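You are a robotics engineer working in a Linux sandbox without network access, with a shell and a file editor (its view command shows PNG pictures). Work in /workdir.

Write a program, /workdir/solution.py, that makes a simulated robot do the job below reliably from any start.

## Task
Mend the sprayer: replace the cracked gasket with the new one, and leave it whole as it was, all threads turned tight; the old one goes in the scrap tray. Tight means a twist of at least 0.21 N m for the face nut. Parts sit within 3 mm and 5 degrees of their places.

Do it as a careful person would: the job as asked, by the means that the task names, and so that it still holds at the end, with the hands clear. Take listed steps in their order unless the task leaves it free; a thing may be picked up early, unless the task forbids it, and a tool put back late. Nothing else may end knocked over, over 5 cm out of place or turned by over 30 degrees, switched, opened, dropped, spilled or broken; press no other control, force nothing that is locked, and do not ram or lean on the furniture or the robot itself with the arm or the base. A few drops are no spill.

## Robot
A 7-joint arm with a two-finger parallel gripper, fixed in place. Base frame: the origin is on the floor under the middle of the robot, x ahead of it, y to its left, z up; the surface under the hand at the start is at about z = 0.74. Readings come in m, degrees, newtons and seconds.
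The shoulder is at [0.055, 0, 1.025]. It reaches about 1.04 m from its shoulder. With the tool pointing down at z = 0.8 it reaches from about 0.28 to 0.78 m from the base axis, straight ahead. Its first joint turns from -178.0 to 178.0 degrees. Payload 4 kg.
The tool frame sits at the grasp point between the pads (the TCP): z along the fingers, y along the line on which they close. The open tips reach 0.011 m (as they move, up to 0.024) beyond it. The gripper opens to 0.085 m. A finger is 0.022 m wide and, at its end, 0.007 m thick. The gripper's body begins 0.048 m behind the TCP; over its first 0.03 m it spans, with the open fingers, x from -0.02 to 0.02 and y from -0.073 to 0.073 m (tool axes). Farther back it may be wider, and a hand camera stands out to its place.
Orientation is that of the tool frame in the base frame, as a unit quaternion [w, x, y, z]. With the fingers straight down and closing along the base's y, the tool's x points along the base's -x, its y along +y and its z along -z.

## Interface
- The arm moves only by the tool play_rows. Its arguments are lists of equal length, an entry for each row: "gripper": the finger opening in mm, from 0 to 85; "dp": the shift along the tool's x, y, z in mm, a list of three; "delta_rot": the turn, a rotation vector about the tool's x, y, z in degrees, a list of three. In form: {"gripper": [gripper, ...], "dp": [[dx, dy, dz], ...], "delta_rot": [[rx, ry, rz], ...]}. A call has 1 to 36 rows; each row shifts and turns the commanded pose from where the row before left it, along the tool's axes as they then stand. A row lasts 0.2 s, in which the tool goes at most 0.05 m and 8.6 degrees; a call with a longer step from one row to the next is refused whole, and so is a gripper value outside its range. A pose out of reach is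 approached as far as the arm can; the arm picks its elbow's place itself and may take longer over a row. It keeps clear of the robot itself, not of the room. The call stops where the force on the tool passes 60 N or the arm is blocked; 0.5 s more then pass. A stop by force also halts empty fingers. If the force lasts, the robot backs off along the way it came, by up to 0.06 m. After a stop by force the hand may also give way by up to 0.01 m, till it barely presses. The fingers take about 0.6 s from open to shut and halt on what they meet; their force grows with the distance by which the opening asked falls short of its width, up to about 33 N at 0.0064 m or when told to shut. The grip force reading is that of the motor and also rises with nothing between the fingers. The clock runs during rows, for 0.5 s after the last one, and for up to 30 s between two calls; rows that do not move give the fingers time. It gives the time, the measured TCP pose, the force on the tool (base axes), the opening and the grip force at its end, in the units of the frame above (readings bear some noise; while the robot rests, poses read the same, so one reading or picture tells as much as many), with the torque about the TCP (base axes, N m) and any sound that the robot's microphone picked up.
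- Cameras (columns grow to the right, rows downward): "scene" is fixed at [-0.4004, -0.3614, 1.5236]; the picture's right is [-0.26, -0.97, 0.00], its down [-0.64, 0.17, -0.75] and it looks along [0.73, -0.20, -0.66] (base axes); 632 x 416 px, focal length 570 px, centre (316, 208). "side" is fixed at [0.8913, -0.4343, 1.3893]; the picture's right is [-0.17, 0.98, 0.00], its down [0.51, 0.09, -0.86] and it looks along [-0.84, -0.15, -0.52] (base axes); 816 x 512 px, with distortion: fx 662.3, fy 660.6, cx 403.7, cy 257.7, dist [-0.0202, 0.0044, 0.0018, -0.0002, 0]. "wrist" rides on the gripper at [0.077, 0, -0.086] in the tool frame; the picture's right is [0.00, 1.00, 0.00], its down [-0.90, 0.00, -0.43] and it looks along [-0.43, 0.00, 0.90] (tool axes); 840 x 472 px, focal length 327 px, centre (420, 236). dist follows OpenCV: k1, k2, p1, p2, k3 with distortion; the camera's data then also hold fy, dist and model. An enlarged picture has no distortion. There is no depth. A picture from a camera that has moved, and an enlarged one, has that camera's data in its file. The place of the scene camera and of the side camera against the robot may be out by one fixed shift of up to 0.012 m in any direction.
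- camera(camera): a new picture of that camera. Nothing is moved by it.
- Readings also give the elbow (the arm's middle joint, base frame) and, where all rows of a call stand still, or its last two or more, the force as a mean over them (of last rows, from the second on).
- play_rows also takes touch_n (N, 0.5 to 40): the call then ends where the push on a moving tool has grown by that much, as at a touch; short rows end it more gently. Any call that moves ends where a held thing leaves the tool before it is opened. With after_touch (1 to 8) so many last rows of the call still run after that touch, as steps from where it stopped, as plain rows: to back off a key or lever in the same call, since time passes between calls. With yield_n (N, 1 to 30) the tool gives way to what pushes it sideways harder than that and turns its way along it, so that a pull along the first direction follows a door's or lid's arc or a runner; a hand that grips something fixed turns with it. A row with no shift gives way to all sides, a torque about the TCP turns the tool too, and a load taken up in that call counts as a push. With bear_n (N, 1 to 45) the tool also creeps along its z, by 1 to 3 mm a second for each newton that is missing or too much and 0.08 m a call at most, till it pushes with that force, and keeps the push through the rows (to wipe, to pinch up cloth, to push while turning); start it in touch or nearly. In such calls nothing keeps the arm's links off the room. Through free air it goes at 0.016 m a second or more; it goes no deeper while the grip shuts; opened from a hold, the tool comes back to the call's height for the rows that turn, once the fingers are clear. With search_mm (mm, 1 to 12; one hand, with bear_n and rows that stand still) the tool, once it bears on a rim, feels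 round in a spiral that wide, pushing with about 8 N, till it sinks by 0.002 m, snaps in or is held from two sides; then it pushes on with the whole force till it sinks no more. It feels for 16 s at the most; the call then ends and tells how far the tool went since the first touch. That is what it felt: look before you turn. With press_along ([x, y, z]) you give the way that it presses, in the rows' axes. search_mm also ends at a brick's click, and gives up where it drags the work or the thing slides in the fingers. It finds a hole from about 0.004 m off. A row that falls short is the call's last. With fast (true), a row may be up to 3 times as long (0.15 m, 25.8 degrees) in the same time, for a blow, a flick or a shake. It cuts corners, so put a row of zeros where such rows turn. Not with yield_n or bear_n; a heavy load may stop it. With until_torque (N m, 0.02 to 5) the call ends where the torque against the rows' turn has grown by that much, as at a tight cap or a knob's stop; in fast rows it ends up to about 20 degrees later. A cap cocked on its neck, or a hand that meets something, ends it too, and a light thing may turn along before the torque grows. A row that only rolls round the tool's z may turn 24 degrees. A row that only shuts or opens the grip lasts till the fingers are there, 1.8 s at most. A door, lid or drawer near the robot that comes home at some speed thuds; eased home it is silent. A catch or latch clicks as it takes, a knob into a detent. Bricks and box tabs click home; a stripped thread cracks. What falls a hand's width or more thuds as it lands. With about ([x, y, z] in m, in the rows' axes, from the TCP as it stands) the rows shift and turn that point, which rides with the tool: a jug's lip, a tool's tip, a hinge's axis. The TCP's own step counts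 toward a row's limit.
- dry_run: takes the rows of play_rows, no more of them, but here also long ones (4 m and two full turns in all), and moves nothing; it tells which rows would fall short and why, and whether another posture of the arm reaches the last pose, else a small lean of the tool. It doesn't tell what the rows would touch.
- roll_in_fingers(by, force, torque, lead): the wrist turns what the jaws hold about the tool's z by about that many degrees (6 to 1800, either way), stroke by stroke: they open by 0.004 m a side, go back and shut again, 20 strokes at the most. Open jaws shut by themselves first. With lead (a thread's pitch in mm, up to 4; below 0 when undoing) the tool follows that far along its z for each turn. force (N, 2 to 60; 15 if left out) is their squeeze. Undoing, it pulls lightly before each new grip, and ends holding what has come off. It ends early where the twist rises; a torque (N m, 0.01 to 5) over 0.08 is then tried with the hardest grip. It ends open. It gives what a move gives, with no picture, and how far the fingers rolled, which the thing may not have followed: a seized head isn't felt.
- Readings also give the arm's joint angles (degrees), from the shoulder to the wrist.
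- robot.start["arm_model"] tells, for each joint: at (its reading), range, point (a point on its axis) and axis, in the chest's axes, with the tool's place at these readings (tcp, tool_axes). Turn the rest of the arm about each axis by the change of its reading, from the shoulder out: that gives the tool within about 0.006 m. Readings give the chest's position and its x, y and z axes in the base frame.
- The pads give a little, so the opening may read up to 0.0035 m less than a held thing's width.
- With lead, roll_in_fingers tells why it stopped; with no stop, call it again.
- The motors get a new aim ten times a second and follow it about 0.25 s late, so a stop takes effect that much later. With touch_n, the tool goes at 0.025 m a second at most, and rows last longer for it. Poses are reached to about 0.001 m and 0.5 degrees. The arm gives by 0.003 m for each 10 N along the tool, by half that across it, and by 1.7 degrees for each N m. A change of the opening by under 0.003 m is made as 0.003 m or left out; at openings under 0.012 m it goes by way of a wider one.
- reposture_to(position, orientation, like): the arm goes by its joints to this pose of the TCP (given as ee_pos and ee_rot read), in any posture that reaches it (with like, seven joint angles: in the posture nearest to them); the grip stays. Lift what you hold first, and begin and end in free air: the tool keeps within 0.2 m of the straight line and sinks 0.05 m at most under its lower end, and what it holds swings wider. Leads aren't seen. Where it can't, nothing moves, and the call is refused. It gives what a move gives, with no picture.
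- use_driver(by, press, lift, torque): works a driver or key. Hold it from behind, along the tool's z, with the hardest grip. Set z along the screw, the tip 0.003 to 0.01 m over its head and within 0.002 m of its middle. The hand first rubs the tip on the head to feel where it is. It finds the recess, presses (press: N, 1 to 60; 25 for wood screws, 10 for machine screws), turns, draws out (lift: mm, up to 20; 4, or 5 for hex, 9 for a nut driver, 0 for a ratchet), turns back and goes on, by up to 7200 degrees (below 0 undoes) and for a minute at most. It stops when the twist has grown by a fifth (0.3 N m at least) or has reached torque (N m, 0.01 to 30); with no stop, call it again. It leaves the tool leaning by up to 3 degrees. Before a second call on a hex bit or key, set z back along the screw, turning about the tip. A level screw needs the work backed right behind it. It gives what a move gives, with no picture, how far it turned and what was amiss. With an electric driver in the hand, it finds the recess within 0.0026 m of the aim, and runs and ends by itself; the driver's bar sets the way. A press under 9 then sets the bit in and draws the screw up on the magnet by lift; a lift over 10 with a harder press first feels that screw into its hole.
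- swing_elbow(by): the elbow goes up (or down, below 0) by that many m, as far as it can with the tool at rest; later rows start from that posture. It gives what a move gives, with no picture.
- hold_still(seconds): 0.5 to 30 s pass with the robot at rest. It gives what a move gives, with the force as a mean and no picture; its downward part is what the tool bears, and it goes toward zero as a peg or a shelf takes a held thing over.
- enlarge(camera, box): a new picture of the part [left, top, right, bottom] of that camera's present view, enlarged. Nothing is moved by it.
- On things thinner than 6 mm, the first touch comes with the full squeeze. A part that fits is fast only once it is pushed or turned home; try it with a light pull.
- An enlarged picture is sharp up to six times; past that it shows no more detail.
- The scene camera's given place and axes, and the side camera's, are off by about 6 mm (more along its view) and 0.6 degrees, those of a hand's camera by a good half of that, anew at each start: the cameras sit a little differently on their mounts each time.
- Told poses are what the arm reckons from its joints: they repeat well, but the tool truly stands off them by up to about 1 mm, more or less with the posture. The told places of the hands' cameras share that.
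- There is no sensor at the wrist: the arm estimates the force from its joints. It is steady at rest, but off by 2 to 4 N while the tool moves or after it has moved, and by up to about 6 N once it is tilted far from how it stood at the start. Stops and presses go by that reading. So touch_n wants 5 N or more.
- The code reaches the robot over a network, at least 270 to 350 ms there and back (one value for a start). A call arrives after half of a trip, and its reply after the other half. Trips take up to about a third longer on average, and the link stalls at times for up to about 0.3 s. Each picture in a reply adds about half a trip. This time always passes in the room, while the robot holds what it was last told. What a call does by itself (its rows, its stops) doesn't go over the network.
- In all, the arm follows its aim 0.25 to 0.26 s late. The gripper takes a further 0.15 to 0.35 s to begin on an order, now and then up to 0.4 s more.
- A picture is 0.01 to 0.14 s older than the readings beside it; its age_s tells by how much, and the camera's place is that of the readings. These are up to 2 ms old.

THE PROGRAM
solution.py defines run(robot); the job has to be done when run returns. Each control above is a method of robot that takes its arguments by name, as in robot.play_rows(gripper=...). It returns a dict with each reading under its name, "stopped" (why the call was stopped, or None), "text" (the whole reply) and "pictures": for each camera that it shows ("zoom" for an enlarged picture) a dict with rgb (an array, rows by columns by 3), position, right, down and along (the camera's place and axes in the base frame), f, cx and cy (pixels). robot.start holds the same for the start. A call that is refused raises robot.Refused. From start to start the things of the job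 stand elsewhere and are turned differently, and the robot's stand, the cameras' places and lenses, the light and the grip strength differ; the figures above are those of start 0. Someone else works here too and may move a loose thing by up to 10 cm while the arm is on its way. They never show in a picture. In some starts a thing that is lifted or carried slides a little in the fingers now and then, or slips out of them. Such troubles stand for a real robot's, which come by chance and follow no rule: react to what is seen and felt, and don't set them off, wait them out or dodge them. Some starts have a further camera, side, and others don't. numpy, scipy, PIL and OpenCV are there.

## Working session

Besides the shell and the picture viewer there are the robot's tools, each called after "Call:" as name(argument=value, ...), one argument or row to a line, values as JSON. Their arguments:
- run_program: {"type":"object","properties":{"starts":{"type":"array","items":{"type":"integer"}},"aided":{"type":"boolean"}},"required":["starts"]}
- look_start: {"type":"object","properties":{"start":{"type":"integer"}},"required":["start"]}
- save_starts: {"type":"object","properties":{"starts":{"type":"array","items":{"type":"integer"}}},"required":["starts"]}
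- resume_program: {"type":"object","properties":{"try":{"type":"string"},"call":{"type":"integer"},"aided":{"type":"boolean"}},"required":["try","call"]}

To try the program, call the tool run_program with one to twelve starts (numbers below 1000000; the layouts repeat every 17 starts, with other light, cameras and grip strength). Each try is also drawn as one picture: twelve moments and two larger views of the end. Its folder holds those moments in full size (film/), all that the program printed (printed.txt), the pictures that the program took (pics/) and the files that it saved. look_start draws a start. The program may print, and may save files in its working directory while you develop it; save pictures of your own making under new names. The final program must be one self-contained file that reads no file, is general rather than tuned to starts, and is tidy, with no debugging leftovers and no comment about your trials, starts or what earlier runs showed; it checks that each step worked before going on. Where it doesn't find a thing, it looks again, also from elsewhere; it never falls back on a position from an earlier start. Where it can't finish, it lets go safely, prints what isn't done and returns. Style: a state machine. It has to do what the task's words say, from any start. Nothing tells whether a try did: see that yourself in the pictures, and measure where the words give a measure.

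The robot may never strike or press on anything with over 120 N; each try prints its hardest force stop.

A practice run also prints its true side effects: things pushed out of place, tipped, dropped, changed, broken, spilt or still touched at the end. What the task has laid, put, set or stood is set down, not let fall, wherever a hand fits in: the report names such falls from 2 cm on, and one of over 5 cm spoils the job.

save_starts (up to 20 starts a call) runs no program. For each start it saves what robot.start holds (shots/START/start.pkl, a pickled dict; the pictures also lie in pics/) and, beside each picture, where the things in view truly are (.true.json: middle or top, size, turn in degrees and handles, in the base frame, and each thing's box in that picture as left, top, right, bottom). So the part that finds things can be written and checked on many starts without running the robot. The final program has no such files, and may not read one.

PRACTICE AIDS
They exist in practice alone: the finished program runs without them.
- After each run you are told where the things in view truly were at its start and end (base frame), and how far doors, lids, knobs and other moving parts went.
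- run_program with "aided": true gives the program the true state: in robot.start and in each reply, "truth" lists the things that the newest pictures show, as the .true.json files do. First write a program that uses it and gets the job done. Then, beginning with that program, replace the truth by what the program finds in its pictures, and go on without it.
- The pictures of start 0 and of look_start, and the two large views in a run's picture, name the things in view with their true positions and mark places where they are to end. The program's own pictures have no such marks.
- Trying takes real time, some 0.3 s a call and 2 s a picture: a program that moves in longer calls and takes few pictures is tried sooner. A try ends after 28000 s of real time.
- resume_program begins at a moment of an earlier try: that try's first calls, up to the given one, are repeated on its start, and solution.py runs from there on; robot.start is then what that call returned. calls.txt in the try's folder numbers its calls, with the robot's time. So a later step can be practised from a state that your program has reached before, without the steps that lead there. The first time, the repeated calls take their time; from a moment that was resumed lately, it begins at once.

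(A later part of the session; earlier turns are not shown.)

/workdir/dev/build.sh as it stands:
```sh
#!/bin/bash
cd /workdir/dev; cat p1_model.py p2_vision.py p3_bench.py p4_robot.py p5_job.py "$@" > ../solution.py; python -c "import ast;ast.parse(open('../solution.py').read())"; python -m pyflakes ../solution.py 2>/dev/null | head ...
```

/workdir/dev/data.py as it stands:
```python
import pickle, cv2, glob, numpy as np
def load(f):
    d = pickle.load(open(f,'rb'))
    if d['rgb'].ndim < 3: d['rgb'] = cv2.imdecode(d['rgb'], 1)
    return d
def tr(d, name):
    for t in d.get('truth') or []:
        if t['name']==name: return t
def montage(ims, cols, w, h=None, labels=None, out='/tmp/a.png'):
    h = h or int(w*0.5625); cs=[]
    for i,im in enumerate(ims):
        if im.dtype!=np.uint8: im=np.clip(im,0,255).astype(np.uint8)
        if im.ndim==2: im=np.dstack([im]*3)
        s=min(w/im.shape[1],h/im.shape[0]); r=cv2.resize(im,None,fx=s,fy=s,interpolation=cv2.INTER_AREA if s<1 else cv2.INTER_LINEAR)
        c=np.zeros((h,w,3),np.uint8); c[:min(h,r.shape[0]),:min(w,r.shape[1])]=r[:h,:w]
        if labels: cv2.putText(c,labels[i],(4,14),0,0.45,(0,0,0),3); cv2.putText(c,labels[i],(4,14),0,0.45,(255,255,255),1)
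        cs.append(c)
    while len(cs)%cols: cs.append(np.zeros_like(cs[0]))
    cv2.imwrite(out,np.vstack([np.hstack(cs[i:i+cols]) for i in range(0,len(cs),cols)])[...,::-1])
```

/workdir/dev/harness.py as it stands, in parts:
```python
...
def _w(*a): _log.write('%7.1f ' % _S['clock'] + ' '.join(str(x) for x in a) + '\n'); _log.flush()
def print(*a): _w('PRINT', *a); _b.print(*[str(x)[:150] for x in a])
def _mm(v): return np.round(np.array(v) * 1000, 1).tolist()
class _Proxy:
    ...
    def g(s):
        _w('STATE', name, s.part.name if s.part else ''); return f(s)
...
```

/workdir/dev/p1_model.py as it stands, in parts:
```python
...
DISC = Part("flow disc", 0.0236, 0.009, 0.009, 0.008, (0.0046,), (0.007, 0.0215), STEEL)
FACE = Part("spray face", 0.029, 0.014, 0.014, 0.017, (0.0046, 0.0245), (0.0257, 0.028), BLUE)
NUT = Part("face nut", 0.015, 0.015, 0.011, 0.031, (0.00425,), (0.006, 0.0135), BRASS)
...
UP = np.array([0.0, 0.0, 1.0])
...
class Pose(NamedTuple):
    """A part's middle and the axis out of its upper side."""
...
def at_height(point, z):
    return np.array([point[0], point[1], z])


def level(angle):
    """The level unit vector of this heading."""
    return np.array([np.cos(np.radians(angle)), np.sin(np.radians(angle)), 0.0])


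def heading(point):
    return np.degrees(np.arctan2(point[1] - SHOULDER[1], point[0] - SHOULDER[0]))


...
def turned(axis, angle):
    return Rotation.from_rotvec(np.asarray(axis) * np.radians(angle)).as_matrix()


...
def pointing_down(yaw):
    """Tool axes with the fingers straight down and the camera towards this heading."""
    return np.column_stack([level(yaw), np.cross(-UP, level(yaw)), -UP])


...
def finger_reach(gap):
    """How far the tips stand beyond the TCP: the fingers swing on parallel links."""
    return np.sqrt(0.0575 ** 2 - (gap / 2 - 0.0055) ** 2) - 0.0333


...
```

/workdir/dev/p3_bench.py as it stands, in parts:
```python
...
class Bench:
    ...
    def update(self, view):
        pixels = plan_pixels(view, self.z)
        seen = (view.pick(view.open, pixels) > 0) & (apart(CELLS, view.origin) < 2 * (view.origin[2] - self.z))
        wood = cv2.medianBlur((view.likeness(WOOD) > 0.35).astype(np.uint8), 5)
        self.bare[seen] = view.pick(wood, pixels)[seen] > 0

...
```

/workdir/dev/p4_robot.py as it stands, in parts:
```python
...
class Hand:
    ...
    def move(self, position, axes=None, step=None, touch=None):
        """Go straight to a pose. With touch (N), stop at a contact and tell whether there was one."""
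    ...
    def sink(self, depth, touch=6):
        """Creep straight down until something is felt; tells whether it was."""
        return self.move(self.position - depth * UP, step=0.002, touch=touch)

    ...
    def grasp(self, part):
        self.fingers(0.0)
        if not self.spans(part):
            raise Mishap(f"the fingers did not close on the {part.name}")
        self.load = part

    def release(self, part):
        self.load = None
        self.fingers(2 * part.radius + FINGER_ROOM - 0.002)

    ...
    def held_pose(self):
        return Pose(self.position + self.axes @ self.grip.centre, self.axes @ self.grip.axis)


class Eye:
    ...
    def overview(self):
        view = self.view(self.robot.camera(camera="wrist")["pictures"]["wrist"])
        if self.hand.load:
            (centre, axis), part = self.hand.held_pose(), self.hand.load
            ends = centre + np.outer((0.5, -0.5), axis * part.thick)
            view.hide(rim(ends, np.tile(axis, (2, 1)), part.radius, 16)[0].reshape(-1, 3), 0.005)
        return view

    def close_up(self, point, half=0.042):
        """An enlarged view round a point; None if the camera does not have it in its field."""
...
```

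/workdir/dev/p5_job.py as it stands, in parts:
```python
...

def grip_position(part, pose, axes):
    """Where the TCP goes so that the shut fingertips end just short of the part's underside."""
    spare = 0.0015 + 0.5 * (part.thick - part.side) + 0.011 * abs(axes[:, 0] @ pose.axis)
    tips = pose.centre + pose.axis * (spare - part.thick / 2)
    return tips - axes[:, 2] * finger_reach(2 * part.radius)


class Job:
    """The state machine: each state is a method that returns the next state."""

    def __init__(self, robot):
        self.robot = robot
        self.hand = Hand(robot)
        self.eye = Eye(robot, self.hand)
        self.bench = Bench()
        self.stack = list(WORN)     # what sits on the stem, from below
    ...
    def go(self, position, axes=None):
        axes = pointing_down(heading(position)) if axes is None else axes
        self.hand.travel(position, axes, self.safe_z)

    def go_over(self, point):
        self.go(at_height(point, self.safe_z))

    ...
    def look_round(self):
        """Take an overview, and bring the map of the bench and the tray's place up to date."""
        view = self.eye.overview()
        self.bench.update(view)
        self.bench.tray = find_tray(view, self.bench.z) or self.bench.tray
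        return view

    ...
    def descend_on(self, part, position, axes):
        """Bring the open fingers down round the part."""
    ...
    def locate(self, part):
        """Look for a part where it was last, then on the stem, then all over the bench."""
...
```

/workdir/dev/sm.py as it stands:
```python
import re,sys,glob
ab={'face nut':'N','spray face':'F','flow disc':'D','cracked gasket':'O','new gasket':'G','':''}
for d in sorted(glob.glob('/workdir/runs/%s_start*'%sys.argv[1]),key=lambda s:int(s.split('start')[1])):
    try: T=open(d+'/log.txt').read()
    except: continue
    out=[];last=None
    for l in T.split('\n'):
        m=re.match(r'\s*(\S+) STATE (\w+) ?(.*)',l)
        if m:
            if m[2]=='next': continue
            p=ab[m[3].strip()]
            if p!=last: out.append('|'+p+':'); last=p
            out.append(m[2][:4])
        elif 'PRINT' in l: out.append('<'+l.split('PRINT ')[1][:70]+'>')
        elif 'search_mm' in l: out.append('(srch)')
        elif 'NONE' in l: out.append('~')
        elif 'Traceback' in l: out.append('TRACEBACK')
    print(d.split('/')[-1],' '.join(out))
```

Call:
run_program(
  starts=[9,10,11,12,13,14,15,16,17,18,19,20],
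  aided=true,
)

```text
start 9: the program ran to its end; ended at 872 s after 309 calls; force stops 0; side effects: none; picture: runs/022_start9/film.png
truly, at the start (base frame, m): new gasket middle [-0.005, -0.545, 0.76], turned 180.0 degrees; flow disc middle [0.2, -0.615, 0.852], turned -180.0 degrees; spray face middle [0.2, -0.615, 0.864], turned -180.0 degrees; face nut middle [0.2, -0.615, 0.878], turned -180.0 degrees; cracked gasket middle [0.2, -0.615, 0.844], turned -180.0 degrees; scrap top [0.01, -0.704, 0.744], turned -164.0 degrees
truly, at the end (base frame, m): new gasket middle [0.2, -0.615, 0.844], turned -162.0 degrees; flow disc middle [0.2, -0.616, 0.852], turned 177.0 degrees; spray face middle [0.201, -0.614, 0.864], turned 177.0 degrees; face nut middle [0.2, -0.615, 0.878], turned 0.0 degrees; cracked gasket middle [0.011, -0.704, 0.748], turned 163.0 degrees; scrap top [0.01, -0.704, 0.744], turned -164.0 degrees; scrap tray middle [0.01, -0.704, 0.752], turned -164.0 degrees; gasket peg middle [-0.005, -0.545, 0.753], turned 180.0 degrees; leaflet middle [0.244, -0.919, 0.873], turned -173.0 degrees
TIGHTEN: the nut bears 0.68 N m
Done: the sprayer is mended.

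start 10: the program ran to its end; ended at 807 s after 273 calls; force stops 0; side effects: none; picture: runs/022_start10/film.png
truly, at the start (base frame, m): new gasket middle [0.149, -0.503, 0.76], turned 141.0 degrees; flow disc middle [0.3, -0.615, 0.852], turned -180.0 degrees; spray face middle [0.3, -0.615, 0.864], turned -180.0 degrees; face nut middle [0.3, -0.615, 0.878], turned -180.0 degrees; cracked gasket middle [0.3, -0.615, 0.844], turned -180.0 degrees; scrap top [0.025, -0.691, 0.744], turned -152.0 degrees
truly, at the end (base frame, m): new gasket middle [0.3, -0.615, 0.844], turned 152.0 degrees; flow disc middle [0.3, -0.615, 0.852], turned 179.0 degrees; spray face middle [0.3, -0.616, 0.864], turned 179.0 degrees; face nut middle [0.3, -0.615, 0.878], turned -14.0 degrees; cracked gasket middle [0.025, -0.693, 0.748], turned 156.0 degrees; scrap top [0.025, -0.692, 0.744], turned -152.0 degrees; scrap tray middle [0.025, -0.692, 0.752], turned -152.0 degrees; gasket peg middle [0.15, -0.503, 0.753], turned 141.0 degrees; leaflet middle [0.404, -0.797, 0.873], turned -170.0 degrees
TIGHTEN: the nut bears 0.65 N m
Done: the sprayer is mended.

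start 11: the program ran to its end; ended at 804 s after 270 calls; force stops 0; side effects: none; picture: runs/022_start11/film.png
truly, at the start (base frame, m): new gasket middle [0.355, -0.547, 0.76], turned -103.0 degrees; flow disc middle [0.576, -0.435, 0.852], turned -135.0 degrees; spray face middle [0.576, -0.435, 0.864], turned -135.0 degrees; face nut middle [0.576, -0.435, 0.878], turned -135.0 degrees; cracked gasket middle [0.576, -0.435, 0.844], turned -135.0 degrees; scrap top [0.453, -0.669, 0.744], turned -132.0 degrees
truly, at the end (base frame, m): new gasket middle [0.576, -0.435, 0.844], turned -83.0 degrees; flow disc middle [0.577, -0.435, 0.852], turned -137.0 degrees; spray face middle [0.576, -0.434, 0.864], turned -138.0 degrees; face nut middle [0.576, -0.435, 0.878], turned -146.0 degrees; cracked gasket middle [0.455, -0.672, 0.748], turned -155.0 degrees; scrap top [0.453, -0.669, 0.744], turned -132.0 degrees; scrap tray middle [0.453, -0.669, 0.752], turned -132.0 degrees; gasket peg middle [0.355, -0.547, 0.753], turned -103.0 degrees; leaflet middle [0.758, -0.663, 0.873], turned -136.0 degrees
TIGHTEN: the nut bears 0.62 N m
Done: the sprayer is mended.

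start 12: the program ran to its end; ended at 855 s after 288 calls; force stops 0; side effects: none; picture: runs/022_start12/film.png
truly, at the start (base frame, m): new gasket middle [0.049, -0.536, 0.76], turned 152.0 degrees; flow disc middle [0.3, -0.615, 0.852], turned -180.0 degrees; spray face middle [0.3, -0.615, 0.864], turned -180.0 degrees; face nut middle [0.3, -0.615, 0.878], turned -180.0 degrees; cracked gasket middle [0.3, -0.615, 0.844], turned -180.0 degrees; scrap top [0.039, -0.733, 0.744], turned 146.0 degrees; gasket peg middle [0.049, -0.536, 0.753], turned 152.0 degrees
truly, at the end (base frame, m): new gasket middle [0.3, -0.615, 0.844], turned 174.0 degrees; flow disc middle [0.3, -0.614, 0.852], turned 145.0 degrees; spray face middle [0.3, -0.616, 0.864], turned 178.0 degrees; face nut middle [0.3, -0.615, 0.878], turned 2.0 degrees; cracked gasket middle [0.042, -0.736, 0.748], turned 158.0 degrees; scrap top [0.039, -0.733, 0.744], turned 146.0 degrees; scrap tray middle [0.039, -0.733, 0.752], turned 146.0 degrees; gasket peg middle [0.049, -0.536, 0.753], turned 152.0 degrees; leaflet middle [0.396, -0.863, 0.873], turned -171.0 degrees
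PICK: the flow disc is no longer there
TIGHTEN: the nut bears 0.59 N m
Done: the sprayer is mended.

start 13: the program ran to its end; ended at 865 s after 297 calls; force stops 0; side effects: none; picture: runs/022_start13/film.png
truly, at the start (base frame, m): new gasket middle [0.76, -0.1, 0.76], turned -100.0 degrees; flow disc middle [0.715, 0.2, 0.852], turned -90.0 degrees; spray face middle [0.715, 0.2, 0.864], turned -90.0 degrees; face nut middle [0.715, 0.2, 0.878], turned -90.0 degrees; cracked gasket middle [0.715, 0.2, 0.844], turned -90.0 degrees; scrap top [0.759, 0.052, 0.744], turned -95.0 degrees
truly, at the end (base frame, m): new gasket middle [0.715, 0.2, 0.844], turned -86.0 degrees; flow disc middle [0.715, 0.2, 0.852], turned -91.0 degrees; spray face middle [0.715, 0.2, 0.864], turned -91.0 degrees; face nut middle [0.715, 0.2, 0.878], turned -91.0 degrees; cracked gasket middle [0.76, 0.05, 0.748], turned -103.0 degrees; scrap top [0.759, 0.052, 0.744], turned -95.0 degrees; scrap tray middle [0.759, 0.052, 0.752], turned -95.0 degrees; gasket peg middle [0.76, -0.1, 0.753], turned -100.0 degrees; leaflet middle [0.959, 0.227, 0.873], turned -94.0 degrees
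PARK: the flow disc slipped out of the fingers
TIGHTEN: the nut bears 0.73 N m
Done: the sprayer is mended.

start 14: the program ran to its end; ended at 823 s after 268 calls; force stops 0; side effects: none; picture: runs/022_start14/film.png
truly, at the start (base frame, m): new gasket middle [0.022, -0.484, 0.76], turned 165.0 degrees; flow disc middle [0.2, -0.615, 0.852], turned -180.0 degrees; spray face middle [0.2, -0.615, 0.864], turned -180.0 degrees; face nut middle [0.2, -0.615, 0.878], turned -180.0 degrees; cracked gasket middle [0.2, -0.615, 0.844], turned -180.0 degrees; scrap top [0.049, -0.699, 0.744], turned -154.0 degrees
truly, at the end (base frame, m): new gasket middle [0.2, -0.614, 0.844], turned -179.0 degrees; flow disc middle [0.2, -0.616, 0.852], turned 178.0 degrees; spray face middle [0.199, -0.615, 0.864], turned 178.0 degrees; face nut middle [0.2, -0.615, 0.878], turned -1.0 degrees; cracked gasket middle [0.049, -0.7, 0.748], turned 166.0 degrees; scrap top [0.049, -0.7, 0.744], turned -154.0 degrees; scrap tray middle [0.049, -0.7, 0.752], turned -154.0 degrees; leaflet middle [0.092, -0.928, 0.873], turned 180.0 degrees; gasket peg middle [0.022, -0.484, 0.753], turned 165.0 degrees
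TIGHTEN: the nut bears 0.59 N m
Done: the sprayer is mended.

start 15: the program ran to its end; ended at 826 s after 287 calls; force stops 0; side effects: none; picture: runs/022_start15/film.png
truly, at the start (base frame, m): new gasket middle [0.036, -0.489, 0.76], turned 175.0 degrees; flow disc middle [0.2, -0.615, 0.852], turned -180.0 degrees; spray face middle [0.2, -0.615, 0.864], turned -180.0 degrees; face nut middle [0.2, -0.615, 0.878], turned -180.0 degrees; cracked gasket middle [0.2, -0.615, 0.844], turned -180.0 degrees; scrap top [0.043, -0.611, 0.744], turned -179.0 degrees
truly, at the end (base frame, m): new gasket middle [0.2, -0.615, 0.844], turned -170.0 degrees; flow disc middle [0.199, -0.615, 0.852], turned 178.0 degrees; spray face middle [0.2, -0.616, 0.864], turned 179.0 degrees; face nut middle [0.2, -0.615, 0.878], turned -11.0 degrees; cracked gasket middle [0.043, -0.613, 0.748], turned 165.0 degrees; scrap top [0.043, -0.611, 0.744], turned -179.0 degrees; scrap tray middle [0.043, -0.611, 0.752], turned -179.0 degrees; gasket peg middle [0.036, -0.489, 0.753], turned 175.0 degrees; leaflet middle [0.093, -0.886, 0.873], turned -176.0 degrees
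TIGHTEN: the nut bears 0.89 N m
Done: the sprayer is mended.

start 16: the program ran to its end; ended at 858 s after 291 calls; force stops 0; side effects: none; picture: runs/022_start16/film.png
truly, at the start (base frame, m): new gasket middle [0.19, -0.532, 0.76], turned -157.0 degrees; flow disc middle [0.3, -0.615, 0.852], turned -180.0 degrees; spray face middle [0.3, -0.615, 0.864], turned -180.0 degrees; face nut middle [0.3, -0.615, 0.878], turned -180.0 degrees; cracked gasket middle [0.3, -0.615, 0.844], turned -180.0 degrees; scrap top [0.047, -0.713, 0.744], turned -160.0 degrees
truly, at the end (base frame, m): new gasket middle [0.3, -0.615, 0.844], turned -150.0 degrees; flow disc middle [0.3, -0.616, 0.852], turned 179.0 degrees; spray face middle [0.3, -0.615, 0.864], turned -177.0 degrees; face nut middle [0.3, -0.615, 0.878], turned -3.0 degrees; cracked gasket middle [0.047, -0.714, 0.748], turned 158.0 degrees; scrap top [0.047, -0.713, 0.744], turned -160.0 degrees; scrap tray middle [0.047, -0.713, 0.752], turned -160.0 degrees; gasket peg middle [0.19, -0.533, 0.753], turned -156.0 degrees; leaflet middle [0.397, -0.866, 0.873], turned 171.0 degrees
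TIGHTEN: the nut bears 0.72 N m
Done: the sprayer is mended.

start 17: the program ran to its end; ended at 830 s after 280 calls; force stops 0; side effects: none; picture: runs/022_start17/film.png
truly, at the start (base frame, m): new gasket middle [0.174, -0.493, 0.76], turned -171.0 degrees; flow disc middle [0.3, -0.615, 0.852], turned -180.0 degrees; spray face middle [0.3, -0.615, 0.864], turned -180.0 degrees; face nut middle [0.3, -0.615, 0.878], turned -180.0 degrees; cracked gasket middle [0.3, -0.615, 0.844], turned -180.0 degrees; scrap top [0.08, -0.679, 0.744], turned 171.0 degrees; gasket peg middle [0.174, -0.493, 0.753], turned -171.0 degrees
truly, at the end (base frame, m): new gasket middle [0.3, -0.615, 0.844], turned -164.0 degrees; flow disc middle [0.3, -0.615, 0.852], turned 178.0 degrees; spray face middle [0.3, -0.614, 0.864], turned -177.0 degrees; face nut middle [0.3, -0.615, 0.878], turned 7.0 degrees; cracked gasket middle [0.08, -0.683, 0.748], turned 161.0 degrees; scrap top [0.08, -0.68, 0.744], turned 171.0 degrees; scrap tray middle [0.08, -0.68, 0.752], turned 171.0 degrees; leaflet middle [0.249, -0.9, 0.873], turned 179.0 degrees; gasket peg middle [0.174, -0.493, 0.753], turned -171.0 degrees
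TIGHTEN: the nut bears 0.62 N m
Done: the sprayer is mended.

start 18: the program ran to its end; ended at 898 s after 332 calls; force stops 0; side effects: none; picture: runs/022_start18/film.png
truly, at the start (base frame, m): new gasket middle [0.096, -0.495, 0.76], turned 157.0 degrees; flow disc middle [0.3, -0.615, 0.852], turned -180.0 degrees; spray face middle [0.3, -0.615, 0.864], turned -180.0 degrees; face nut middle [0.3, -0.615, 0.878], turned -180.0 degrees; cracked gasket middle [0.3, -0.615, 0.844], turned -180.0 degrees; scrap top [0.058, -0.707, 0.744], turned -163.0 degrees; gasket peg middle [0.096, -0.495, 0.753], turned 157.0 degrees
truly, at the end (base frame, m): new gasket middle [0.3, -0.615, 0.844], turned 173.0 degrees; flow disc middle [0.3, -0.615, 0.852], turned 179.0 degrees; spray face middle [0.3, -0.616, 0.864], turned -142.0 degrees; face nut middle [0.3, -0.615, 0.878], turned -13.0 degrees; cracked gasket middle [0.058, -0.708, 0.748], turned 159.0 degrees; scrap top [0.057, -0.708, 0.744], turned -163.0 degrees; scrap tray middle [0.057, -0.708, 0.752], turned -163.0 degrees; gasket peg middle [0.096, -0.495, 0.753], turned 157.0 degrees; leaflet middle [0.272, -0.935, 0.873], turned 177.0 degrees
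PARK: the spray face slipped out of the fingers
PARK: the spray face slipped out of the fingers
FIT: the spray face slipped out of the fingers
TIGHTEN: the nut bears 0.82 N m
Done: the sprayer is mended.

start 19: the program ran to its end; ended at 791 s after 273 calls; force stops 0; side effects: none; picture: runs/022_start19/film.png
truly, at the start (base frame, m): new gasket middle [0.043, -0.556, 0.76], turned 168.0 degrees; spray face middle [0.25, -0.615, 0.864], turned -180.0 degrees; face nut middle [0.25, -0.615, 0.878], turned -180.0 degrees; cracked gasket middle [0.25, -0.615, 0.844], turned -180.0 degrees; scrap top [0.015, -0.722, 0.744], turned 175.0 degrees
truly, at the end (base frame, m): new gasket middle [0.25, -0.615, 0.844], turned -175.0 degrees; flow disc middle [0.25, -0.614, 0.852], turned -136.0 degrees; spray face middle [0.25, -0.615, 0.864], turned 180.0 degrees; face nut middle [0.25, -0.615, 0.878], turned -179.0 degrees; cracked gasket middle [0.017, -0.722, 0.748], turned 160.0 degrees; scrap top [0.015, -0.722, 0.744], turned 175.0 degrees; scrap tray middle [0.015, -0.722, 0.752], turned 175.0 degrees; gasket peg middle [0.043, -0.556, 0.753], turned 168.0 degrees; leaflet middle [0.337, -0.864, 0.873], turned 172.0 degrees
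TIGHTEN: the nut bears 0.67 N m
Done: the sprayer is mended.

start 20: the program ran to its end; ended at 828 s after 270 calls; force stops 0; side effects: none; picture: runs/022_start20/film.png
truly, at the start (base frame, m): new gasket middle [0.267, -0.503, 0.76], turned -176.0 degrees; flow disc middle [0.35, -0.615, 0.852], turned -180.0 degrees; spray face middle [0.35, -0.615, 0.864], turned -180.0 degrees; face nut middle [0.35, -0.615, 0.878], turned -180.0 degrees; cracked gasket middle [0.35, -0.615, 0.844], turned -180.0 degrees; scrap top [0.179, -0.649, 0.744], turned 163.0 degrees; gasket peg middle [0.267, -0.503, 0.753], turned -176.0 degrees
truly, at the end (base frame, m): new gasket middle [0.351, -0.615, 0.844], turned -173.0 degrees; spray face middle [0.35, -0.615, 0.864], turned 179.0 degrees; face nut middle [0.35, -0.615, 0.878], turned -171.0 degrees; cracked gasket middle [0.179, -0.651, 0.748], turned 166.0 degrees; scrap top [0.179, -0.648, 0.744], turned 163.0 degrees; scrap tray middle [0.179, -0.648, 0.752], turned 163.0 degrees; leaflet middle [0.273, -0.883, 0.873], turned -175.0 degrees; gasket peg middle [0.267, -0.503, 0.753], turned -176.0 degrees
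TIGHTEN: the nut bears 0.69 N m
Done: the sprayer is mended.
```

```bash
python /workdir/dev/sm.py 022
```

```text
022_start9 |: surv cali |N: find unsc find ~ unsc carr park |F: find pick carr park park |D: find pick carr park park |O: find pick carr scra |G: find pick carr fit find |D: find pick carr fit park find pick carr fit find |F: find pick carr fit (srch) find |N: find pick carr fit scre find tigh <TIGHTEN: the nut bears 0.68 N m> insp <Done: the sprayer is mended.>
022_start10 |: surv cali |N: find unsc find unsc carr park |F: find pick carr park park |D: find pick carr park park |O: find pick carr scra |G: find pick carr fit find |D: find pick carr fit find |F: find pick carr fit find |N: find pick carr fit scre find tigh <TIGHTEN: the nut bears 0.65 N m> insp <Done: the sprayer is mended.>
022_start11 |: surv cali |N: find unsc carr park |F: find pick carr park park |D: find pick carr park park |O: find pick carr scra |G: find pick carr fit (srch) find |D: find pick carr fit find |F: find pick carr fit (srch) find |N: find pick carr fit scre find tigh <TIGHTEN: the nut bears 0.62 N m> insp <Done: the sprayer is mended.>
022_start12 |: surv cali |N: find unsc find unsc carr park |F: find pick carr park park |D: find pick carr park park |O: find pick carr scra |G: find pick carr fit find |D: find pick ~ <PICK: the flow disc is no longer there> reco find ~ pick carr fit (srch) find |F: find pick carr fit find |N: find pick carr fit scre find tigh <TIGHTEN: the nut bears 0.59 N m> insp <Done: the sprayer is mended.>
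022_start13 |: surv cali |N: find unsc carr park |F: find pick carr park park |D: find pick carr park <PARK: the flow disc slipped out of the fingers> reco find ~ ~ ~ ~ ~ ~ ~ ~ ~ ~ ~ ~ ~ pick carr park |O: find pick carr scra |G: find pick carr fit find |D: find pick carr fit find |F: find pick carr fit find |N: find pick carr fit scre find tigh <TIGHTEN: the nut bears 0.73 N m> insp <Done: the sprayer is mended.>
022_start14 |: surv cali |N: find unsc carr park |F: find pick carr park park |D: find pick carr park park |O: find pick carr scra |G: find pick carr fit (srch) find |D: find pick carr fit find |F: find pick carr fit (srch) find |N: find pick carr fit scre find tigh <TIGHTEN: the nut bears 0.59 N m> insp <Done: the sprayer is mended.>
022_start15 |: surv cali |N: find unsc find unsc carr park |F: find pick carr park park park |D: find pick carr park park |O: find pick carr scra |G: find pick carr fit find |D: find pick carr fit find |F: find pick carr fit find |N: find pick carr fit scre find tigh <TIGHTEN: the nut bears 0.89 N m> insp <Done: the sprayer is mended.>
022_start16 |: surv cali |N: find unsc find unsc find unsc carr park park |F: find pick carr park park |D: find pick carr park park park park |O: find pick carr scra |G: find pick carr fit find |D: find pick carr fit find |F: find pick carr fit (srch) find |N: find pick carr fit scre find tigh <TIGHTEN: the nut bears 0.72 N m> insp <Done: the sprayer is mended.>
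022_start17 |: surv cali |N: find unsc find unsc carr park |F: find pick carr park park |D: find pick carr park park |O: find pick carr scra |G: find pick carr fit (srch) find |D: find pick carr fit find |F: find pick carr fit (srch) find |N: find pick carr fit scre find tigh <TIGHTEN: the nut bears 0.62 N m> insp <Done: the sprayer is mended.>
022_start18 |: surv cali |N: find unsc find unsc carr park |F: find pick carr park <PARK: the spray face slipped out of the fingers> reco find pick carr park park <PARK: the spray face slipped out of the fingers> reco find ~ ~ pick carr park |D: find pick carr park |O: find pick carr scra |G: find pick carr fit find |D: find pick carr fit find |F: find pick carr fit <FIT: the spray face slipped out of the fingers> reco find ~ pick carr fit find |N: find pick carr fit scre find tigh <TIGHTEN: the nut bears 0.82 N m> insp <Done: the sprayer is mended.>
022_start19 |: surv cali |N: find unsc carr park |F: find pick carr park park |D: find pick carr park park park |O: find pick carr scra |G: find pick carr fit find |D: find pick carr fit (srch) find |F: find pick carr fit find |N: find pick carr fit scre find tigh <TIGHTEN: the nut bears 0.67 N m> insp <Done: the sprayer is mended.>
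022_start20 |: surv cali |N: find unsc carr park |F: find pick carr park park |D: find pick carr park park |O: find pick carr scra |G: find pick carr fit find |D: find pick carr fit find |F: find pick carr fit find |N: find pick carr fit scre find tigh <TIGHTEN: the nut bears 0.69 N m> insp <Done: the sprayer is mended.>
```

```bash
cd /workdir/runs; f() { sed "s/np.float64//; s/ F \[[^]]*\]//" | grep -v reached | cut -c1-170; }; grep -B6 -A50 "slipped" 022_start13/log.txt | f | head -56; echo; grep -B3 -A14 "slipped" 022_start18/log.txt | f;  grep -B12 -A4 NONE 022_start9/log.txt | f
```

```text
  345.4 STATE carry flow disc
  345.4    #74 enlarge [310, 196, 527, 413]
  345.4       fit flow disc ok e0.90 c1.00 t0.3 [714.8, 201.4, 891.5] err [-0.2, 0.4, -0.5] tt 0 tool [0.2, -0.2, 17.8] seat [-0.2, 0.6, 39.0] 0.1s
  345.4 STATE park flow disc
  347.5    #75 play 1  [713.5, 200.3, 924.5] j7 1.4 Mz -0.15 gap 45.6 42.5 
  350.0    #76 play 6  [592.6, 272.8, 926.0] j7 0.9 Mz -0.16 gap 0.0 26.2 heard: thud / stopped in row 6: the held thing left the tool; the commanded pose is now the meas
  350.0 PRINT PARK: the flow disc slipped out of the fingers
  350.0 STATE recover flow disc
  352.1    #77 play 3  [592.6, 272.9, 926.3] j7 0.9 Mz -0.13 gap 63.2 0.1 
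  353.2    #78 play 1  [592.6, 272.9, 926.3] j7 0.9 Mz -0.13 gap 63.2 0.0 
  353.2 STATE find flow disc
  355.0    #79 play 4  [714.2, 199.9, 924.3] j7 1.1 Mz -0.2 gap 85.2 0.1 
  355.0    #80 enlarge [330, 158, 507, 335]
  355.0       fit flow disc NONE e0.59 c0.42 t2.3 [721.3, 202.6, 858.2] err [134.3, -74.4, 100.2] tt 0  seat [6.3, 1.8, 5.7] 0.4s
  355.0       fit flow disc ok e0.70 c0.46 t0.6 [721.6, 202.7, 858.0] err [134.6, -74.3, 100.0] tt 0  seat [6.6, 1.9, 5.5] 0.5s
  357.6    #81 play 1  [714.0, 200.4, 925.7] j7 1.0 Mz -0.24 gap 85.2 0.0 
  357.6    #82 camera 
  357.6    #83 enlarge [629, 0, 790, 122]
  357.6       fit flow disc NONE e0.29 c0.99 t9.3 [876.0, 45.5, 750.0] err [289.0, -231.5, -8.0] tt 0   0.5s
  357.6       fit flow disc NONE e0.23 c0.99 t28.4 [869.6, 52.4, 763.1] err [282.6, -224.6, 5.1] tt 0   1.0s
  357.6    #84 enlarge [245, 221, 363, 339]
  357.6       fit flow disc NONE e0.42 c0.95 t3.2 [603.0, 274.0, 760.9] err [16.0, -3.0, 2.9] tt 0   0.5s
  357.6       fit flow disc NONE e0.52 c1.00 t6.4 [594.7, 275.4, 766.6] err [7.7, -1.6, 8.6] tt 0   1.0s
  357.6    #85 enlarge [399, 106, 536, 243]
  357.6       fit flow disc NONE e0.33 c0.91 t2.3 [730.3, 163.7, 736.6] err [143.3, -113.3, -21.4] tt 0   0.4s
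  357.6       fit flow disc NONE e0.37 c0.97 t29.7 [733.8, 164.4, 740.6] err [146.8, -112.6, -17.4] tt 0   0.8s
  357.6    #86 enlarge [283, 59, 508, 285]
  357.6       fit flow disc NONE e0.41 c0.81 t8.7 [746.8, 218.6, 850.8] err [159.8, -58.4, 92.8] tt 0   0.4s
  357.6       fit flow disc NONE e0.33 c0.79 t28.4 [747.1, 221.9, 859.2] err [160.1, -55.1, 101.2] tt 0   0.9s
  357.6    #87 enlarge [344, 79, 564, 299]
  357.6       fit flow disc NONE e0.44 c0.66 t2.5 [752.0, 196.3, 864.9] err [165.0, -80.7, 106.9] tt 0   0.4s
  357.6       fit flow disc NONE e0.36 c0.84 t20.9 [746.5, 196.3, 847.1] err [159.5, -80.7, 89.1] tt 0   0.8s
  370.0    #88 play 4  [666.5, 185.9, 1039.2] j7 1.0 Mz -0.05 gap 85.2 0.1 
  370.0    #89 camera 
  370.0    #90 enlarge [795, 432, 840, 472]
  370.0       fit flow disc NONE e0.00 c1.00 t0.0 [352.0, -716.0, 752.5] err [-235.0, -993.0, -5.5] tt 0   0.2s
  370.0       fit flow disc NONE e0.00 c1.00 t28.0 [368.3, -673.3, 768.5] err [-218.7, -950.3, 10.5] tt 0   0.6s
  370.0    #91 enlarge [281, 154, 373, 245]
  370.0       fit flow disc ok e0.91 c1.00 t0.0 [585.7, 277.6, 757.9] err [-1.3, 0.6, -0.1] tt 0   0.2s
  370.0 STATE pick flow disc
  375.2    #92 play 5  [585.2, 276.4, 925.1] j7 0.4 Mz -0.15 gap 63.2 0.1 
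  376.7    #93 play 3  [585.1, 278.0, 826.7] j7 0.4 Mz -0.09 gap 63.2 0.1 
  376.7    #94 enlarge [340, 167, 499, 326]
  376.7       fit flow disc ok e0.92 c1.00 t0.1 [586.1, 277.4, 758.1] err [-0.9, 0.4, 0.1] tt 0   0.2s
  378.6    #95 play 1  [586.4, 276.9, 805.6] j7 0.4 Mz -0.12 gap 63.2 0.1 
  381.2    #96 play 8 {'touch_n': 8} [584.7, 277.2, 776.8] j7 1.2 Mz -0.12 gap 63.2 0.1 
  381.2    #97 enlarge [294, 214, 543, 463]
  383.0    #98 play 1  [585.2, 276.1, 776.8] j7 0.5 Mz -0.22 gap 63.2 0.1 
  385.3    #99 play 3  [585.1, 276.8, 777.4] j7 0.4 Mz -0.17 gap 45.2 42.4 
  387.4    #100 play 6 {'touch_n': 12} [585.7, 277.0, 802.6] j7 0.4 Mz -0.3 gap 45.2 43.1 
  387.4 STATE carry flow disc
  387.4    #101 enlarge [310, 196, 527, 413]
  387.4       fit flow disc ok e0.98 c1.00 t0.1 [586.6, 277.8, 783.3] err [-0.4, 0.8, 0.3] tt 0 tool [0.7, -0.2, 18.9]  0.1s

  319.3 STATE park spray face
  321.1    #64 play 1  [299.2, -614.7, 924.1] j7 4.8 Mz -0.16 gap 57.2 0.1 
  322.1    #65 play 6  [298.5, -608.8, 923.8] j7 4.9 Mz -0.12 gap 2.8 1.0 stopped in row 1: the held thing left the tool; the commanded pose is now the measured one
  322.1 PRINT PARK: the spray face slipped out of the fingers
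  322.1 STATE recover spray face
  324.3    #66 play 3  [298.6, -609.0, 923.6] j7 4.9 Mz -0.15 gap 74.8 0.1 
  325.4    #67 play 1  [298.9, -609.0, 924.8] j7 4.9 Mz -0.04 gap 74.8 0.1 
  325.4 STATE find spray face
  326.9    #68 play 1  [300.0, -613.9, 924.7] j7 4.5 Mz 0.11 gap 85.2 0.1 
  326.9    #69 enlarge [322, 157, 509, 344]
  326.9       fit spray face ok e0.94 c1.00 t0.2 [300.3, -616.1, 863.5] err [0.3, -0.1, -0.5] tt 0  seat [0.2, -0.6, 0.1] 0.1s
  326.9 STATE pick spray face
  329.2    #70 play 1  [299.9, -615.7, 907.1] j7 5.2 Mz -0.13 gap 74.4 0.1 
  331.7    #71 play 8 {'touch_n': 8} [299.9, -615.8, 877.4] j7 5.3 Mz 0.04 gap 74.4 0.0 
  331.7    #72 enlarge [290, 206, 536, 452]
  333.4    #73 play 1  [299.9, -615.9, 877.3] j7 5.3 Mz 0.05 gap 74.4 0.1 
  335.4    #74 play 3  [299.9, -615.8, 877.6] j7 5.2 Mz 0.22 gap 57.2 38.5 
--
  347.5       fit spray face ok e0.99 c0.96 t0.2 [376.3, -495.2, 782.0] err [0.3, -0.2, 0.0] tt 0 tool [-0.3, 0.1, 13.7]  0.2s
  350.3    #84 play 20 {'touch_n': 6} [376.0, -494.8, 781.5] j7 6.8 Mz -0.04 gap 43.2 2.2 stopped in row 8: the held thing left the tool; the commanded pose is now the me
  350.3 PRINT PARK: the spray face slipped out of the fingers
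  350.3 STATE recover spray face
  352.6    #85 play 3  [376.1, -495.0, 781.9] j7 6.8 Mz -0.13 gap 74.0 0.0 
  354.4    #86 play 4  [376.0, -494.6, 924.9] j7 5.5 Mz -0.15 gap 74.0 0.2 
  354.4 STATE find spray face
  356.0    #87 play 4  [300.0, -614.6, 924.4] j7 4.7 Mz 0.01 gap 85.2 0.0 
  356.0    #88 enlarge [321, 158, 508, 345]
  356.0       fit spray face NONE e0.33 c0.00 t5.6 [301.8, -617.9, 863.6] err [-75.2, -122.9, 116.6] tt 0  seat [1.7, -2.4, 0.1] 0.6s
  356.0       fit spray face NONE e0.45 c0.00 t21.6 [301.2, -615.9, 857.9] err [-75.8, -120.9, 110.9] tt 0  seat [1.1, -0.4, -5.6] 0.6s
  358.8    #89 play 1  [301.6, -615.4, 924.9] j7 4.6 Mz 0.06 gap 85.2 0.1 
  358.8    #90 camera 
  358.8    #91 enlarge [236, 208, 356, 328]
  358.8       fit spray face ok e1.00 c1.00 t0.3 [377.3, -494.4, 746.4] err [0.3, 0.6, -0.6] tt 0   0.2s
--
  551.8 STATE fit spray face
  554.5    #220 play 6  [491.7, -497.9, 924.8] j7 3.3 Mz -0.1 gap 57.6 37.7 
  556.9    #221 play 9  [338.1, -591.9, 924.5] j7 3.9 Mz 0.03 gap 28.0 2.9 heard: thud / stopped in row 8: the held thing left the tool; the commanded pose is now the mea
  556.9 PRINT FIT: the spray face slipped out of the fingers
  556.9 STATE recover spray face
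  558.9    #222 play 3  [338.0, -591.9, 924.5] j7 3.9 Mz -0.17 gap 74.0 0.1 
  559.9    #223 play 1  [338.0, -591.9, 924.5] j7 3.9 Mz -0.17 gap 74.0 0.2 
  559.9 STATE find spray face
  561.7    #224 play 5  [493.3, -496.9, 925.4] j7 2.5 Mz -0.01 gap 85.2 0.0 
  561.7    #225 camera 
  561.7    #226 enlarge [366, 131, 467, 231]
  561.7       fit spray face NONE e0.00 c0.00 t0.2 [493.5, -491.9, 750.6] err [63.5, 58.1, 3.6] tt 0   0.2s
  564.4    #227 play 1  [493.0, -496.9, 925.1] j7 3.0 Mz 0.14 gap 85.2 0.0 
  564.4    #228 camera 
  564.4    #229 enlarge [443, 115, 579, 251]
  564.4       fit spray face ok e1.00 c0.97 t0.1 [430.1, -549.6, 745.9] err [0.1, 0.4, -1.1] tt 0   0.2s
   50.4    #28 enlarge [278, 207, 530, 459]
   52.0    #29 play 1  [198.8, -615.5, 897.8] j7 -1.5 Mz -0.12 gap 46.0 0.0 
   54.1    #30 play 3  [199.5, -615.3, 898.0] j7 -1.4 Mz -0.04 gap 29.3 41.3 
  131.2    #31 roll 0 {'by': -1080, 'lead': (-1.25), 'force': 30, 'torque': 1.0} [200.0, -615.3, 901.5] j7 168.5 Mz 0.05 gap 43.9 0.1 fingers rolled: -900.0 / strokes: 6
  201.7    #32 roll 0 {'by': -1080, 'lead': (-1.25), 'force': 30, 'torque': 1.0} [199.7, -614.4, 903.4] j7 161.2 Mz -0.15 gap 42.0 0.0 fingers rolled: -710.0 / strokes: 5
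  272.8    #33 roll 0 {'by': -1080, 'lead': (-1.25), 'force': 30, 'torque': 1.0} [199.5, -615.2, 906.1] j7 162.2 Mz 0.0 gap 42.0 0.1 fingers rolled: -720.0 / strokes: 5
  274.2    #34 play 3  [199.5, -615.2, 906.1] j7 162.2 Mz 0.0 gap 44.9 0.1 
  274.2 STATE find face nut
  275.8    #35 play 1  [198.9, -615.4, 925.0] j7 162.6 Mz 0.21 gap 84.8 0.1 
  281.1    #36 play 22  [199.2, -615.2, 924.9] j7 6.6 Mz 0.02 gap 84.8 0.0 
  281.1    #37 enlarge [304, 166, 510, 372]
  281.1       fit face nut NONE e0.47 c0.74 t4.1 [198.6, -613.5, 873.8] err [-1.4, 1.5, -12.2] tt 0  seat [-1.1, 0.8, -4.5] 0.4s
  281.1       fit face nut ok e0.98 c0.93 t0.1 [199.5, -614.1, 885.8] err [-0.5, 0.9, -0.2] tt 0  seat [-0.1, 0.2, 7.5] 0.1s
  281.1 STATE unscrew face nut
  283.8    #38 play 1  [200.1, -615.1, 934.9] j7 6.6 Mz -0.09 gap 46.0 0.2 
  286.3    #39 play 8 {'touch_n': 8} [200.0, -615.2, 905.4] j7 7.0 Mz 0.06 gap 46.0 0.1 
```

```bash
cd /workdir/dev; python - <<'E'
from data import *
fs=['v080','v082','v084','v089','v091','v094']
montage([load('../runs/022_start13/%s.pkl'%f)['rgb'] for f in fs],3,420,300,fs)
import re,glob,collections
R=collections.defaultdict(list)
for f in glob.glob('../runs/0[12][92]_start*/log.txt'):
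    for m in re.finditer(r'fit (\w+ \w+) (ok|NONE) e(\S+) c(\S+) t(\S+) \[.*?\] err \[(.*?)\]',open(f).read()):
        e=np.array(eval(m[6])); R[m[1],m[2],bool(np.linalg.norm(e)<12)].append((float(m[3]),float(m[4])))
for k in sorted(R):
    a=np.array(R[k]); print(k,len(a),'edges',np.percentile(a[:,0],[0,1,5,50,100]).round(2),'col',np.percentile(a[:,1],[0,5,50]).round(2))
E
```

```text
('cracked gasket', 'ok', True) 100 edges [0.89 0.89 0.91 0.96 1.  ] col [0.85 0.9  1.  ]
('face nut', 'NONE', False) 1 edges [0.47 0.47 0.47 0.47 0.47] col [0.74 0.74 0.74]
('face nut', 'ok', True) 397 edges [0.83 0.92 0.94 0.98 1.  ] col [0.45 0.51 0.99]
('flow disc', 'NONE', False) 16 edges [0.   0.   0.   0.31 0.59] col [0.02 0.02 0.82]
('flow disc', 'NONE', True) 1 edges [0.52 0.52 0.52 0.52 0.52] col [1. 1. 1.]
('flow disc', 'ok', False) 1 edges [0.7 0.7 0.7 0.7 0.7] col [0.46 0.46 0.46]
('flow disc', 'ok', True) 234 edges [0.84 0.85 0.87 0.94 1.  ] col [0.87 0.9  1.  ]
('new gasket', 'ok', True) 145 edges [0.82 0.84 0.85 0.94 1.  ] col [0.9  0.92 1.  ]
('spray face', 'NONE', False) 3 edges [0.   0.01 0.03 0.33 0.45] col [0. 0. 0.]
('spray face', 'ok', True) 272 edges [0.73 0.73 0.77 0.97 1.  ] col [0.91 0.94 0.99]
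```

View /tmp/a.png

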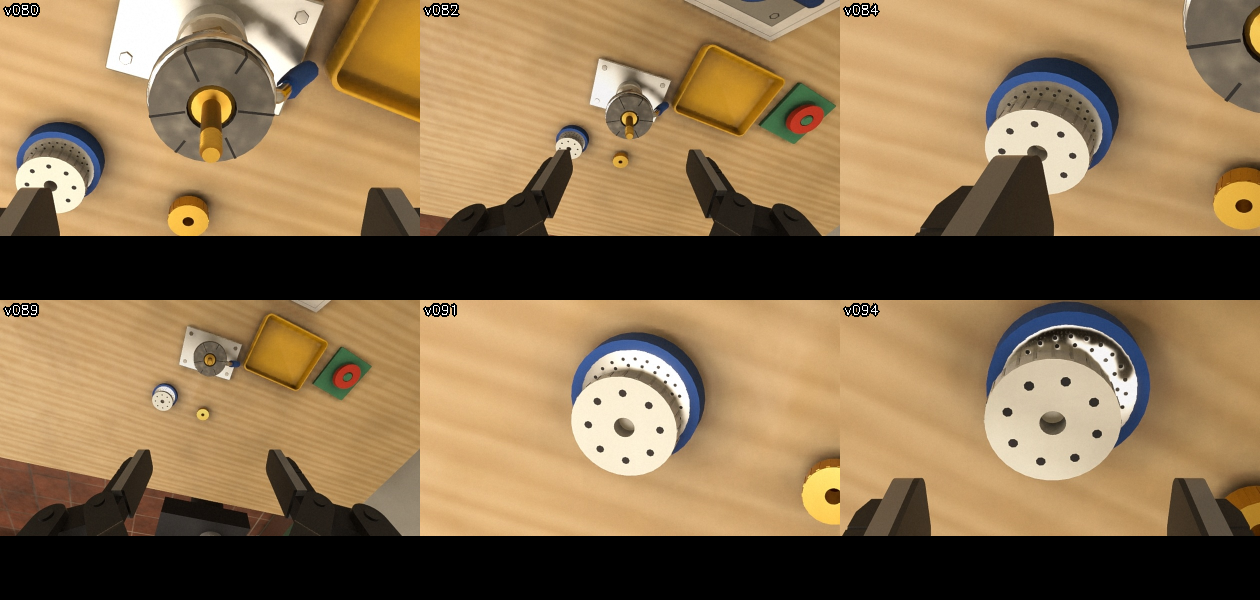

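```bash
cd /workdir/dev; grep -n "STATE\|^ *[0-9.]* *#1[0-2][0-9] " ../runs/022_start10/log.txt | cut -c1-110 | sed -n '/find cracked/,/pick new/p' | tail -22; python - <<'E'
s=open('p5_job.py').read()
a=s.index('def grip_position('); b=s.index('class Job:')
s=s[:a]+'''def grip_position(part, pose, axes):
    """Where the TCP goes so that the shut fingertips end just short of the part's far side.

    Slanting fingers take it with the corner that reaches farthest.
    """
    near = -pose.axis * np.sign(pose.axis @ axes[:, 2])
    slant = axes[:, 0] @ near
    corner = np.clip(2 * slant, -1, 1)
    spare = 0.0015 + 0.5 * (part.thick - part.side) + 0.011 * abs(slant) * (1 - abs(corner))
    tips = pose.centre + near * (spare - part.thick / 2) + axes[:, 0] * 0.011 * corner
    return tips - axes[:, 2] * finger_reach(2 * part.radius)


'''+s[b:]
open('p5_job.py','w').write(s)
E
cat > rs.py <<'E'

# ---- dev: restore a Job from a view's pickle
def restore(robot, run, n):
    import pickle, glob
    f = [g for g in sorted(glob.glob('/workdir/runs/%s/v*.pkl' % run)) if int(g[-7:-4]) <= n][-1]
    d = pickle.load(open(f, 'rb'))
    r = _Proxy(robot); p = robot.camera(camera='wrist'); r.start = dict(robot.start, pictures=p['pictures'])
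    if 'ee_pos' not in r.start: r.start.update(robot.hold_still(seconds=0.5), pictures=p['pictures'])
    j = _S['job'] = Job(r)
    j.eye.mount, j.eye.wood, j.bench.z, j.bench.stem, j.calibrated = d['mount'], d['wood'], d['z'], d['stem'], True
    return j
E
cat > f1.py <<'E'
def run(robot):
    j = restore(robot, '022_start10', CALL); h = j.hand
    j.stack = []; j.scrapped = True
    try:
        j.go(at_height(j.bench.stem - 0.06 * level(heading(j.bench.stem)), j.bench.z + 0.3)); j.look_round()
        for part in (FACE, DISC, NUT):
            j.part = part
            j.poses[part] = Pose(np.array(_S['truth'][part.name]['centre']), UP)
            pose = j.locate(part)
            yaw = heading(pose.centre)
            for step in range(2):
                a0, a1 = (pointing_down(yaw) @ turned((0, 1, 0), l) for l in (45, -45))
                p0 = grip_position(part, pose, a0)
                j.descend_on(part, p0, a0); h.grasp(part)
                h.grip = Pose((pose.centre - p0) @ a0, pose.axis @ a0)
                h.move(h.position + 0.06 * UP); j.eye.close_up(h.held_pose().centre)
                c = at_height(pose.centre, j.bench.z + (part.radius if step == 0 else part.thick / 2))
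                h.move(c - a1 @ h.grip.centre + 0.03 * UP, a1); j.eye.close_up(h.held_pose().centre)
                h.sink(0.04); pose = h.held_pose(); h.release(part); h.move(h.position + 0.05 * UP)
                j.eye.close_up(pose.centre)
                j.go_over(pose.centre); j.eye.overview(); j.eye.close_up(pose.centre, 0.055)
                _w('TRUTH', _S['truth'][part.name], 'believed', _mm(pose.centre), pose.axis.round(2))
                h.move(at_height(pose.centre, pose.centre[2] + 0.07)); j.eye.close_up(pose.centre)
    except Exception: _w(_tb.format_exc()); _b.print(_tb.format_exc()[-600:])
E
```

```text
175:  387.1    #104 play 10 {'touch_n': 12} [300.8, -614.8, 908.2] j7 5.4 F [0.7, 2.3, -0.5] Mz 0.02 gap 51.2 
176:  387.1 STATE carry cracked gasket
177:  387.1    #105 enlarge [299, 183, 519, 403]
179:  387.1 STATE scrap cracked gasket
180:  388.9    #106 play 1  [300.6, -614.3, 923.7] j7 5.2 F [-1.1, 1.4, 0.5] Mz 0.08 gap 51.2 41.3 
181:  392.2    #107 play 12  [29.0, -670.2, 925.1] j7 6.2 F [0.2, 1.1, -0.8] Mz -0.06 gap 51.2 40.5 
182:  392.2    #108 camera 
184:  394.2    #109 play 1  [24.2, -692.9, 924.5] j7 3.8 F [-0.6, 0.7, 0.5] Mz 0.04 gap 51.2 40.4 
185:  396.2    #110 play 5  [25.2, -691.9, 800.6] j7 6.4 F [0.7, 0.9, 0.6] Mz -0.08 gap 51.2 40.2 
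186:  396.2    #111 enlarge [299, 184, 518, 403]
189:  401.6    #112 play 20 {'touch_n': 6} [24.9, -692.4, 765.4] j7 6.7 F [-0.3, 1.6, 4.0] Mz -0.01 gap 51.2 4
190:  403.8    #113 play 3  [24.9, -692.3, 765.3] j7 6.7 F [0.1, 0.9, -0.7] Mz -0.03 gap 65.9 0.0 
191:  405.0    #114 play 2  [25.1, -691.7, 811.8] j7 6.2 F [-0.8, 1.1, -1.9] Mz -0.03 gap 65.9 0.0 
192:  405.0    #115 enlarge [330, 157, 494, 321]
195:  405.0    #116 camera 
196:  405.0 STATE next cracked gasket
197:  405.0 STATE find new gasket
198:  407.9    #117 play 3  [25.6, -691.6, 924.6] j7 3.2 F [-0.9, 1.6, -1.3] Mz -0.04 gap 85.3 0.0 
199:  410.1    #118 play 6  [153.9, -502.8, 924.6] j7 7.9 F [1.2, 1.5, 0.4] Mz -0.15 gap 85.3 0.1 
200:  410.1    #119 camera 
202:  410.1    #120 enlarge [360, 129, 467, 236]
204:  410.1 STATE pick new gasket
```

```bash
cd /workdir/dev; sed -i 's/yaw = heading(pose.centre)$/yaw = heading(pose.centre) + 90/; s/CALL/116/' f1.py; sed -i 's/        j.go(at_height(j.bench.stem - 0.06/        j.rise(); j.go(at_height(j.bench.stem - 0.06/' f1.py; ./build.sh harness.py rs.py f1.py
```

```text
1322 ../solution.py
```

Call:
resume_program(
  try="022_start10",
  call=116,
  aided=true,
)

```text
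start 10: the program ran to its end; ended at 422 s after 10 calls; force stops 0; side effects: none; picture: runs/023_start10/film.png
truly, at the start (base frame, m): new gasket middle [0.149, -0.503, 0.76], turned 141.0 degrees; flow disc middle [0.3, -0.615, 0.852], turned -180.0 degrees; spray face middle [0.3, -0.615, 0.864], turned -180.0 degrees; face nut middle [0.3, -0.615, 0.878], turned -180.0 degrees; cracked gasket middle [0.3, -0.615, 0.844], turned -180.0 degrees; scrap top [0.025, -0.691, 0.744], turned -152.0 degrees
truly, at the end (base frame, m): new gasket middle [0.149, -0.503, 0.76], turned 141.0 degrees; flow disc middle [0.252, -0.46, 0.744], turned -178.0 degrees; spray face middle [0.424, -0.526, 0.747], turned -166.0 degrees; face nut middle [0.325, -0.478, 0.747], turned -12.0 degrees; cracked gasket middle [0.025, -0.693, 0.748], turned 156.0 degrees; scrap top [0.025, -0.692, 0.744], turned -152.0 degrees; leaflet middle [0.404, -0.797, 0.873], turned -170.0 degrees; gasket peg middle [0.149, -0.503, 0.753], turned 141.0 degrees; scrap tray middle [0.025, -0.692, 0.752], turned -152.0 degrees
Traceback (most recent call last):
  File "solution.py", line 1312, in run
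    j.descend_on(part, p0, a0); h.grasp(part)
    ~~~~~~~~~~~~^^^^^^^^^^^^^^
  File "solution.py", line 880, in descend_on
    raise Mishap(f"the fingers met something on their way to the {part.name}")
<run_path>.Mishap: the fingers met something on their way to the spray face
```

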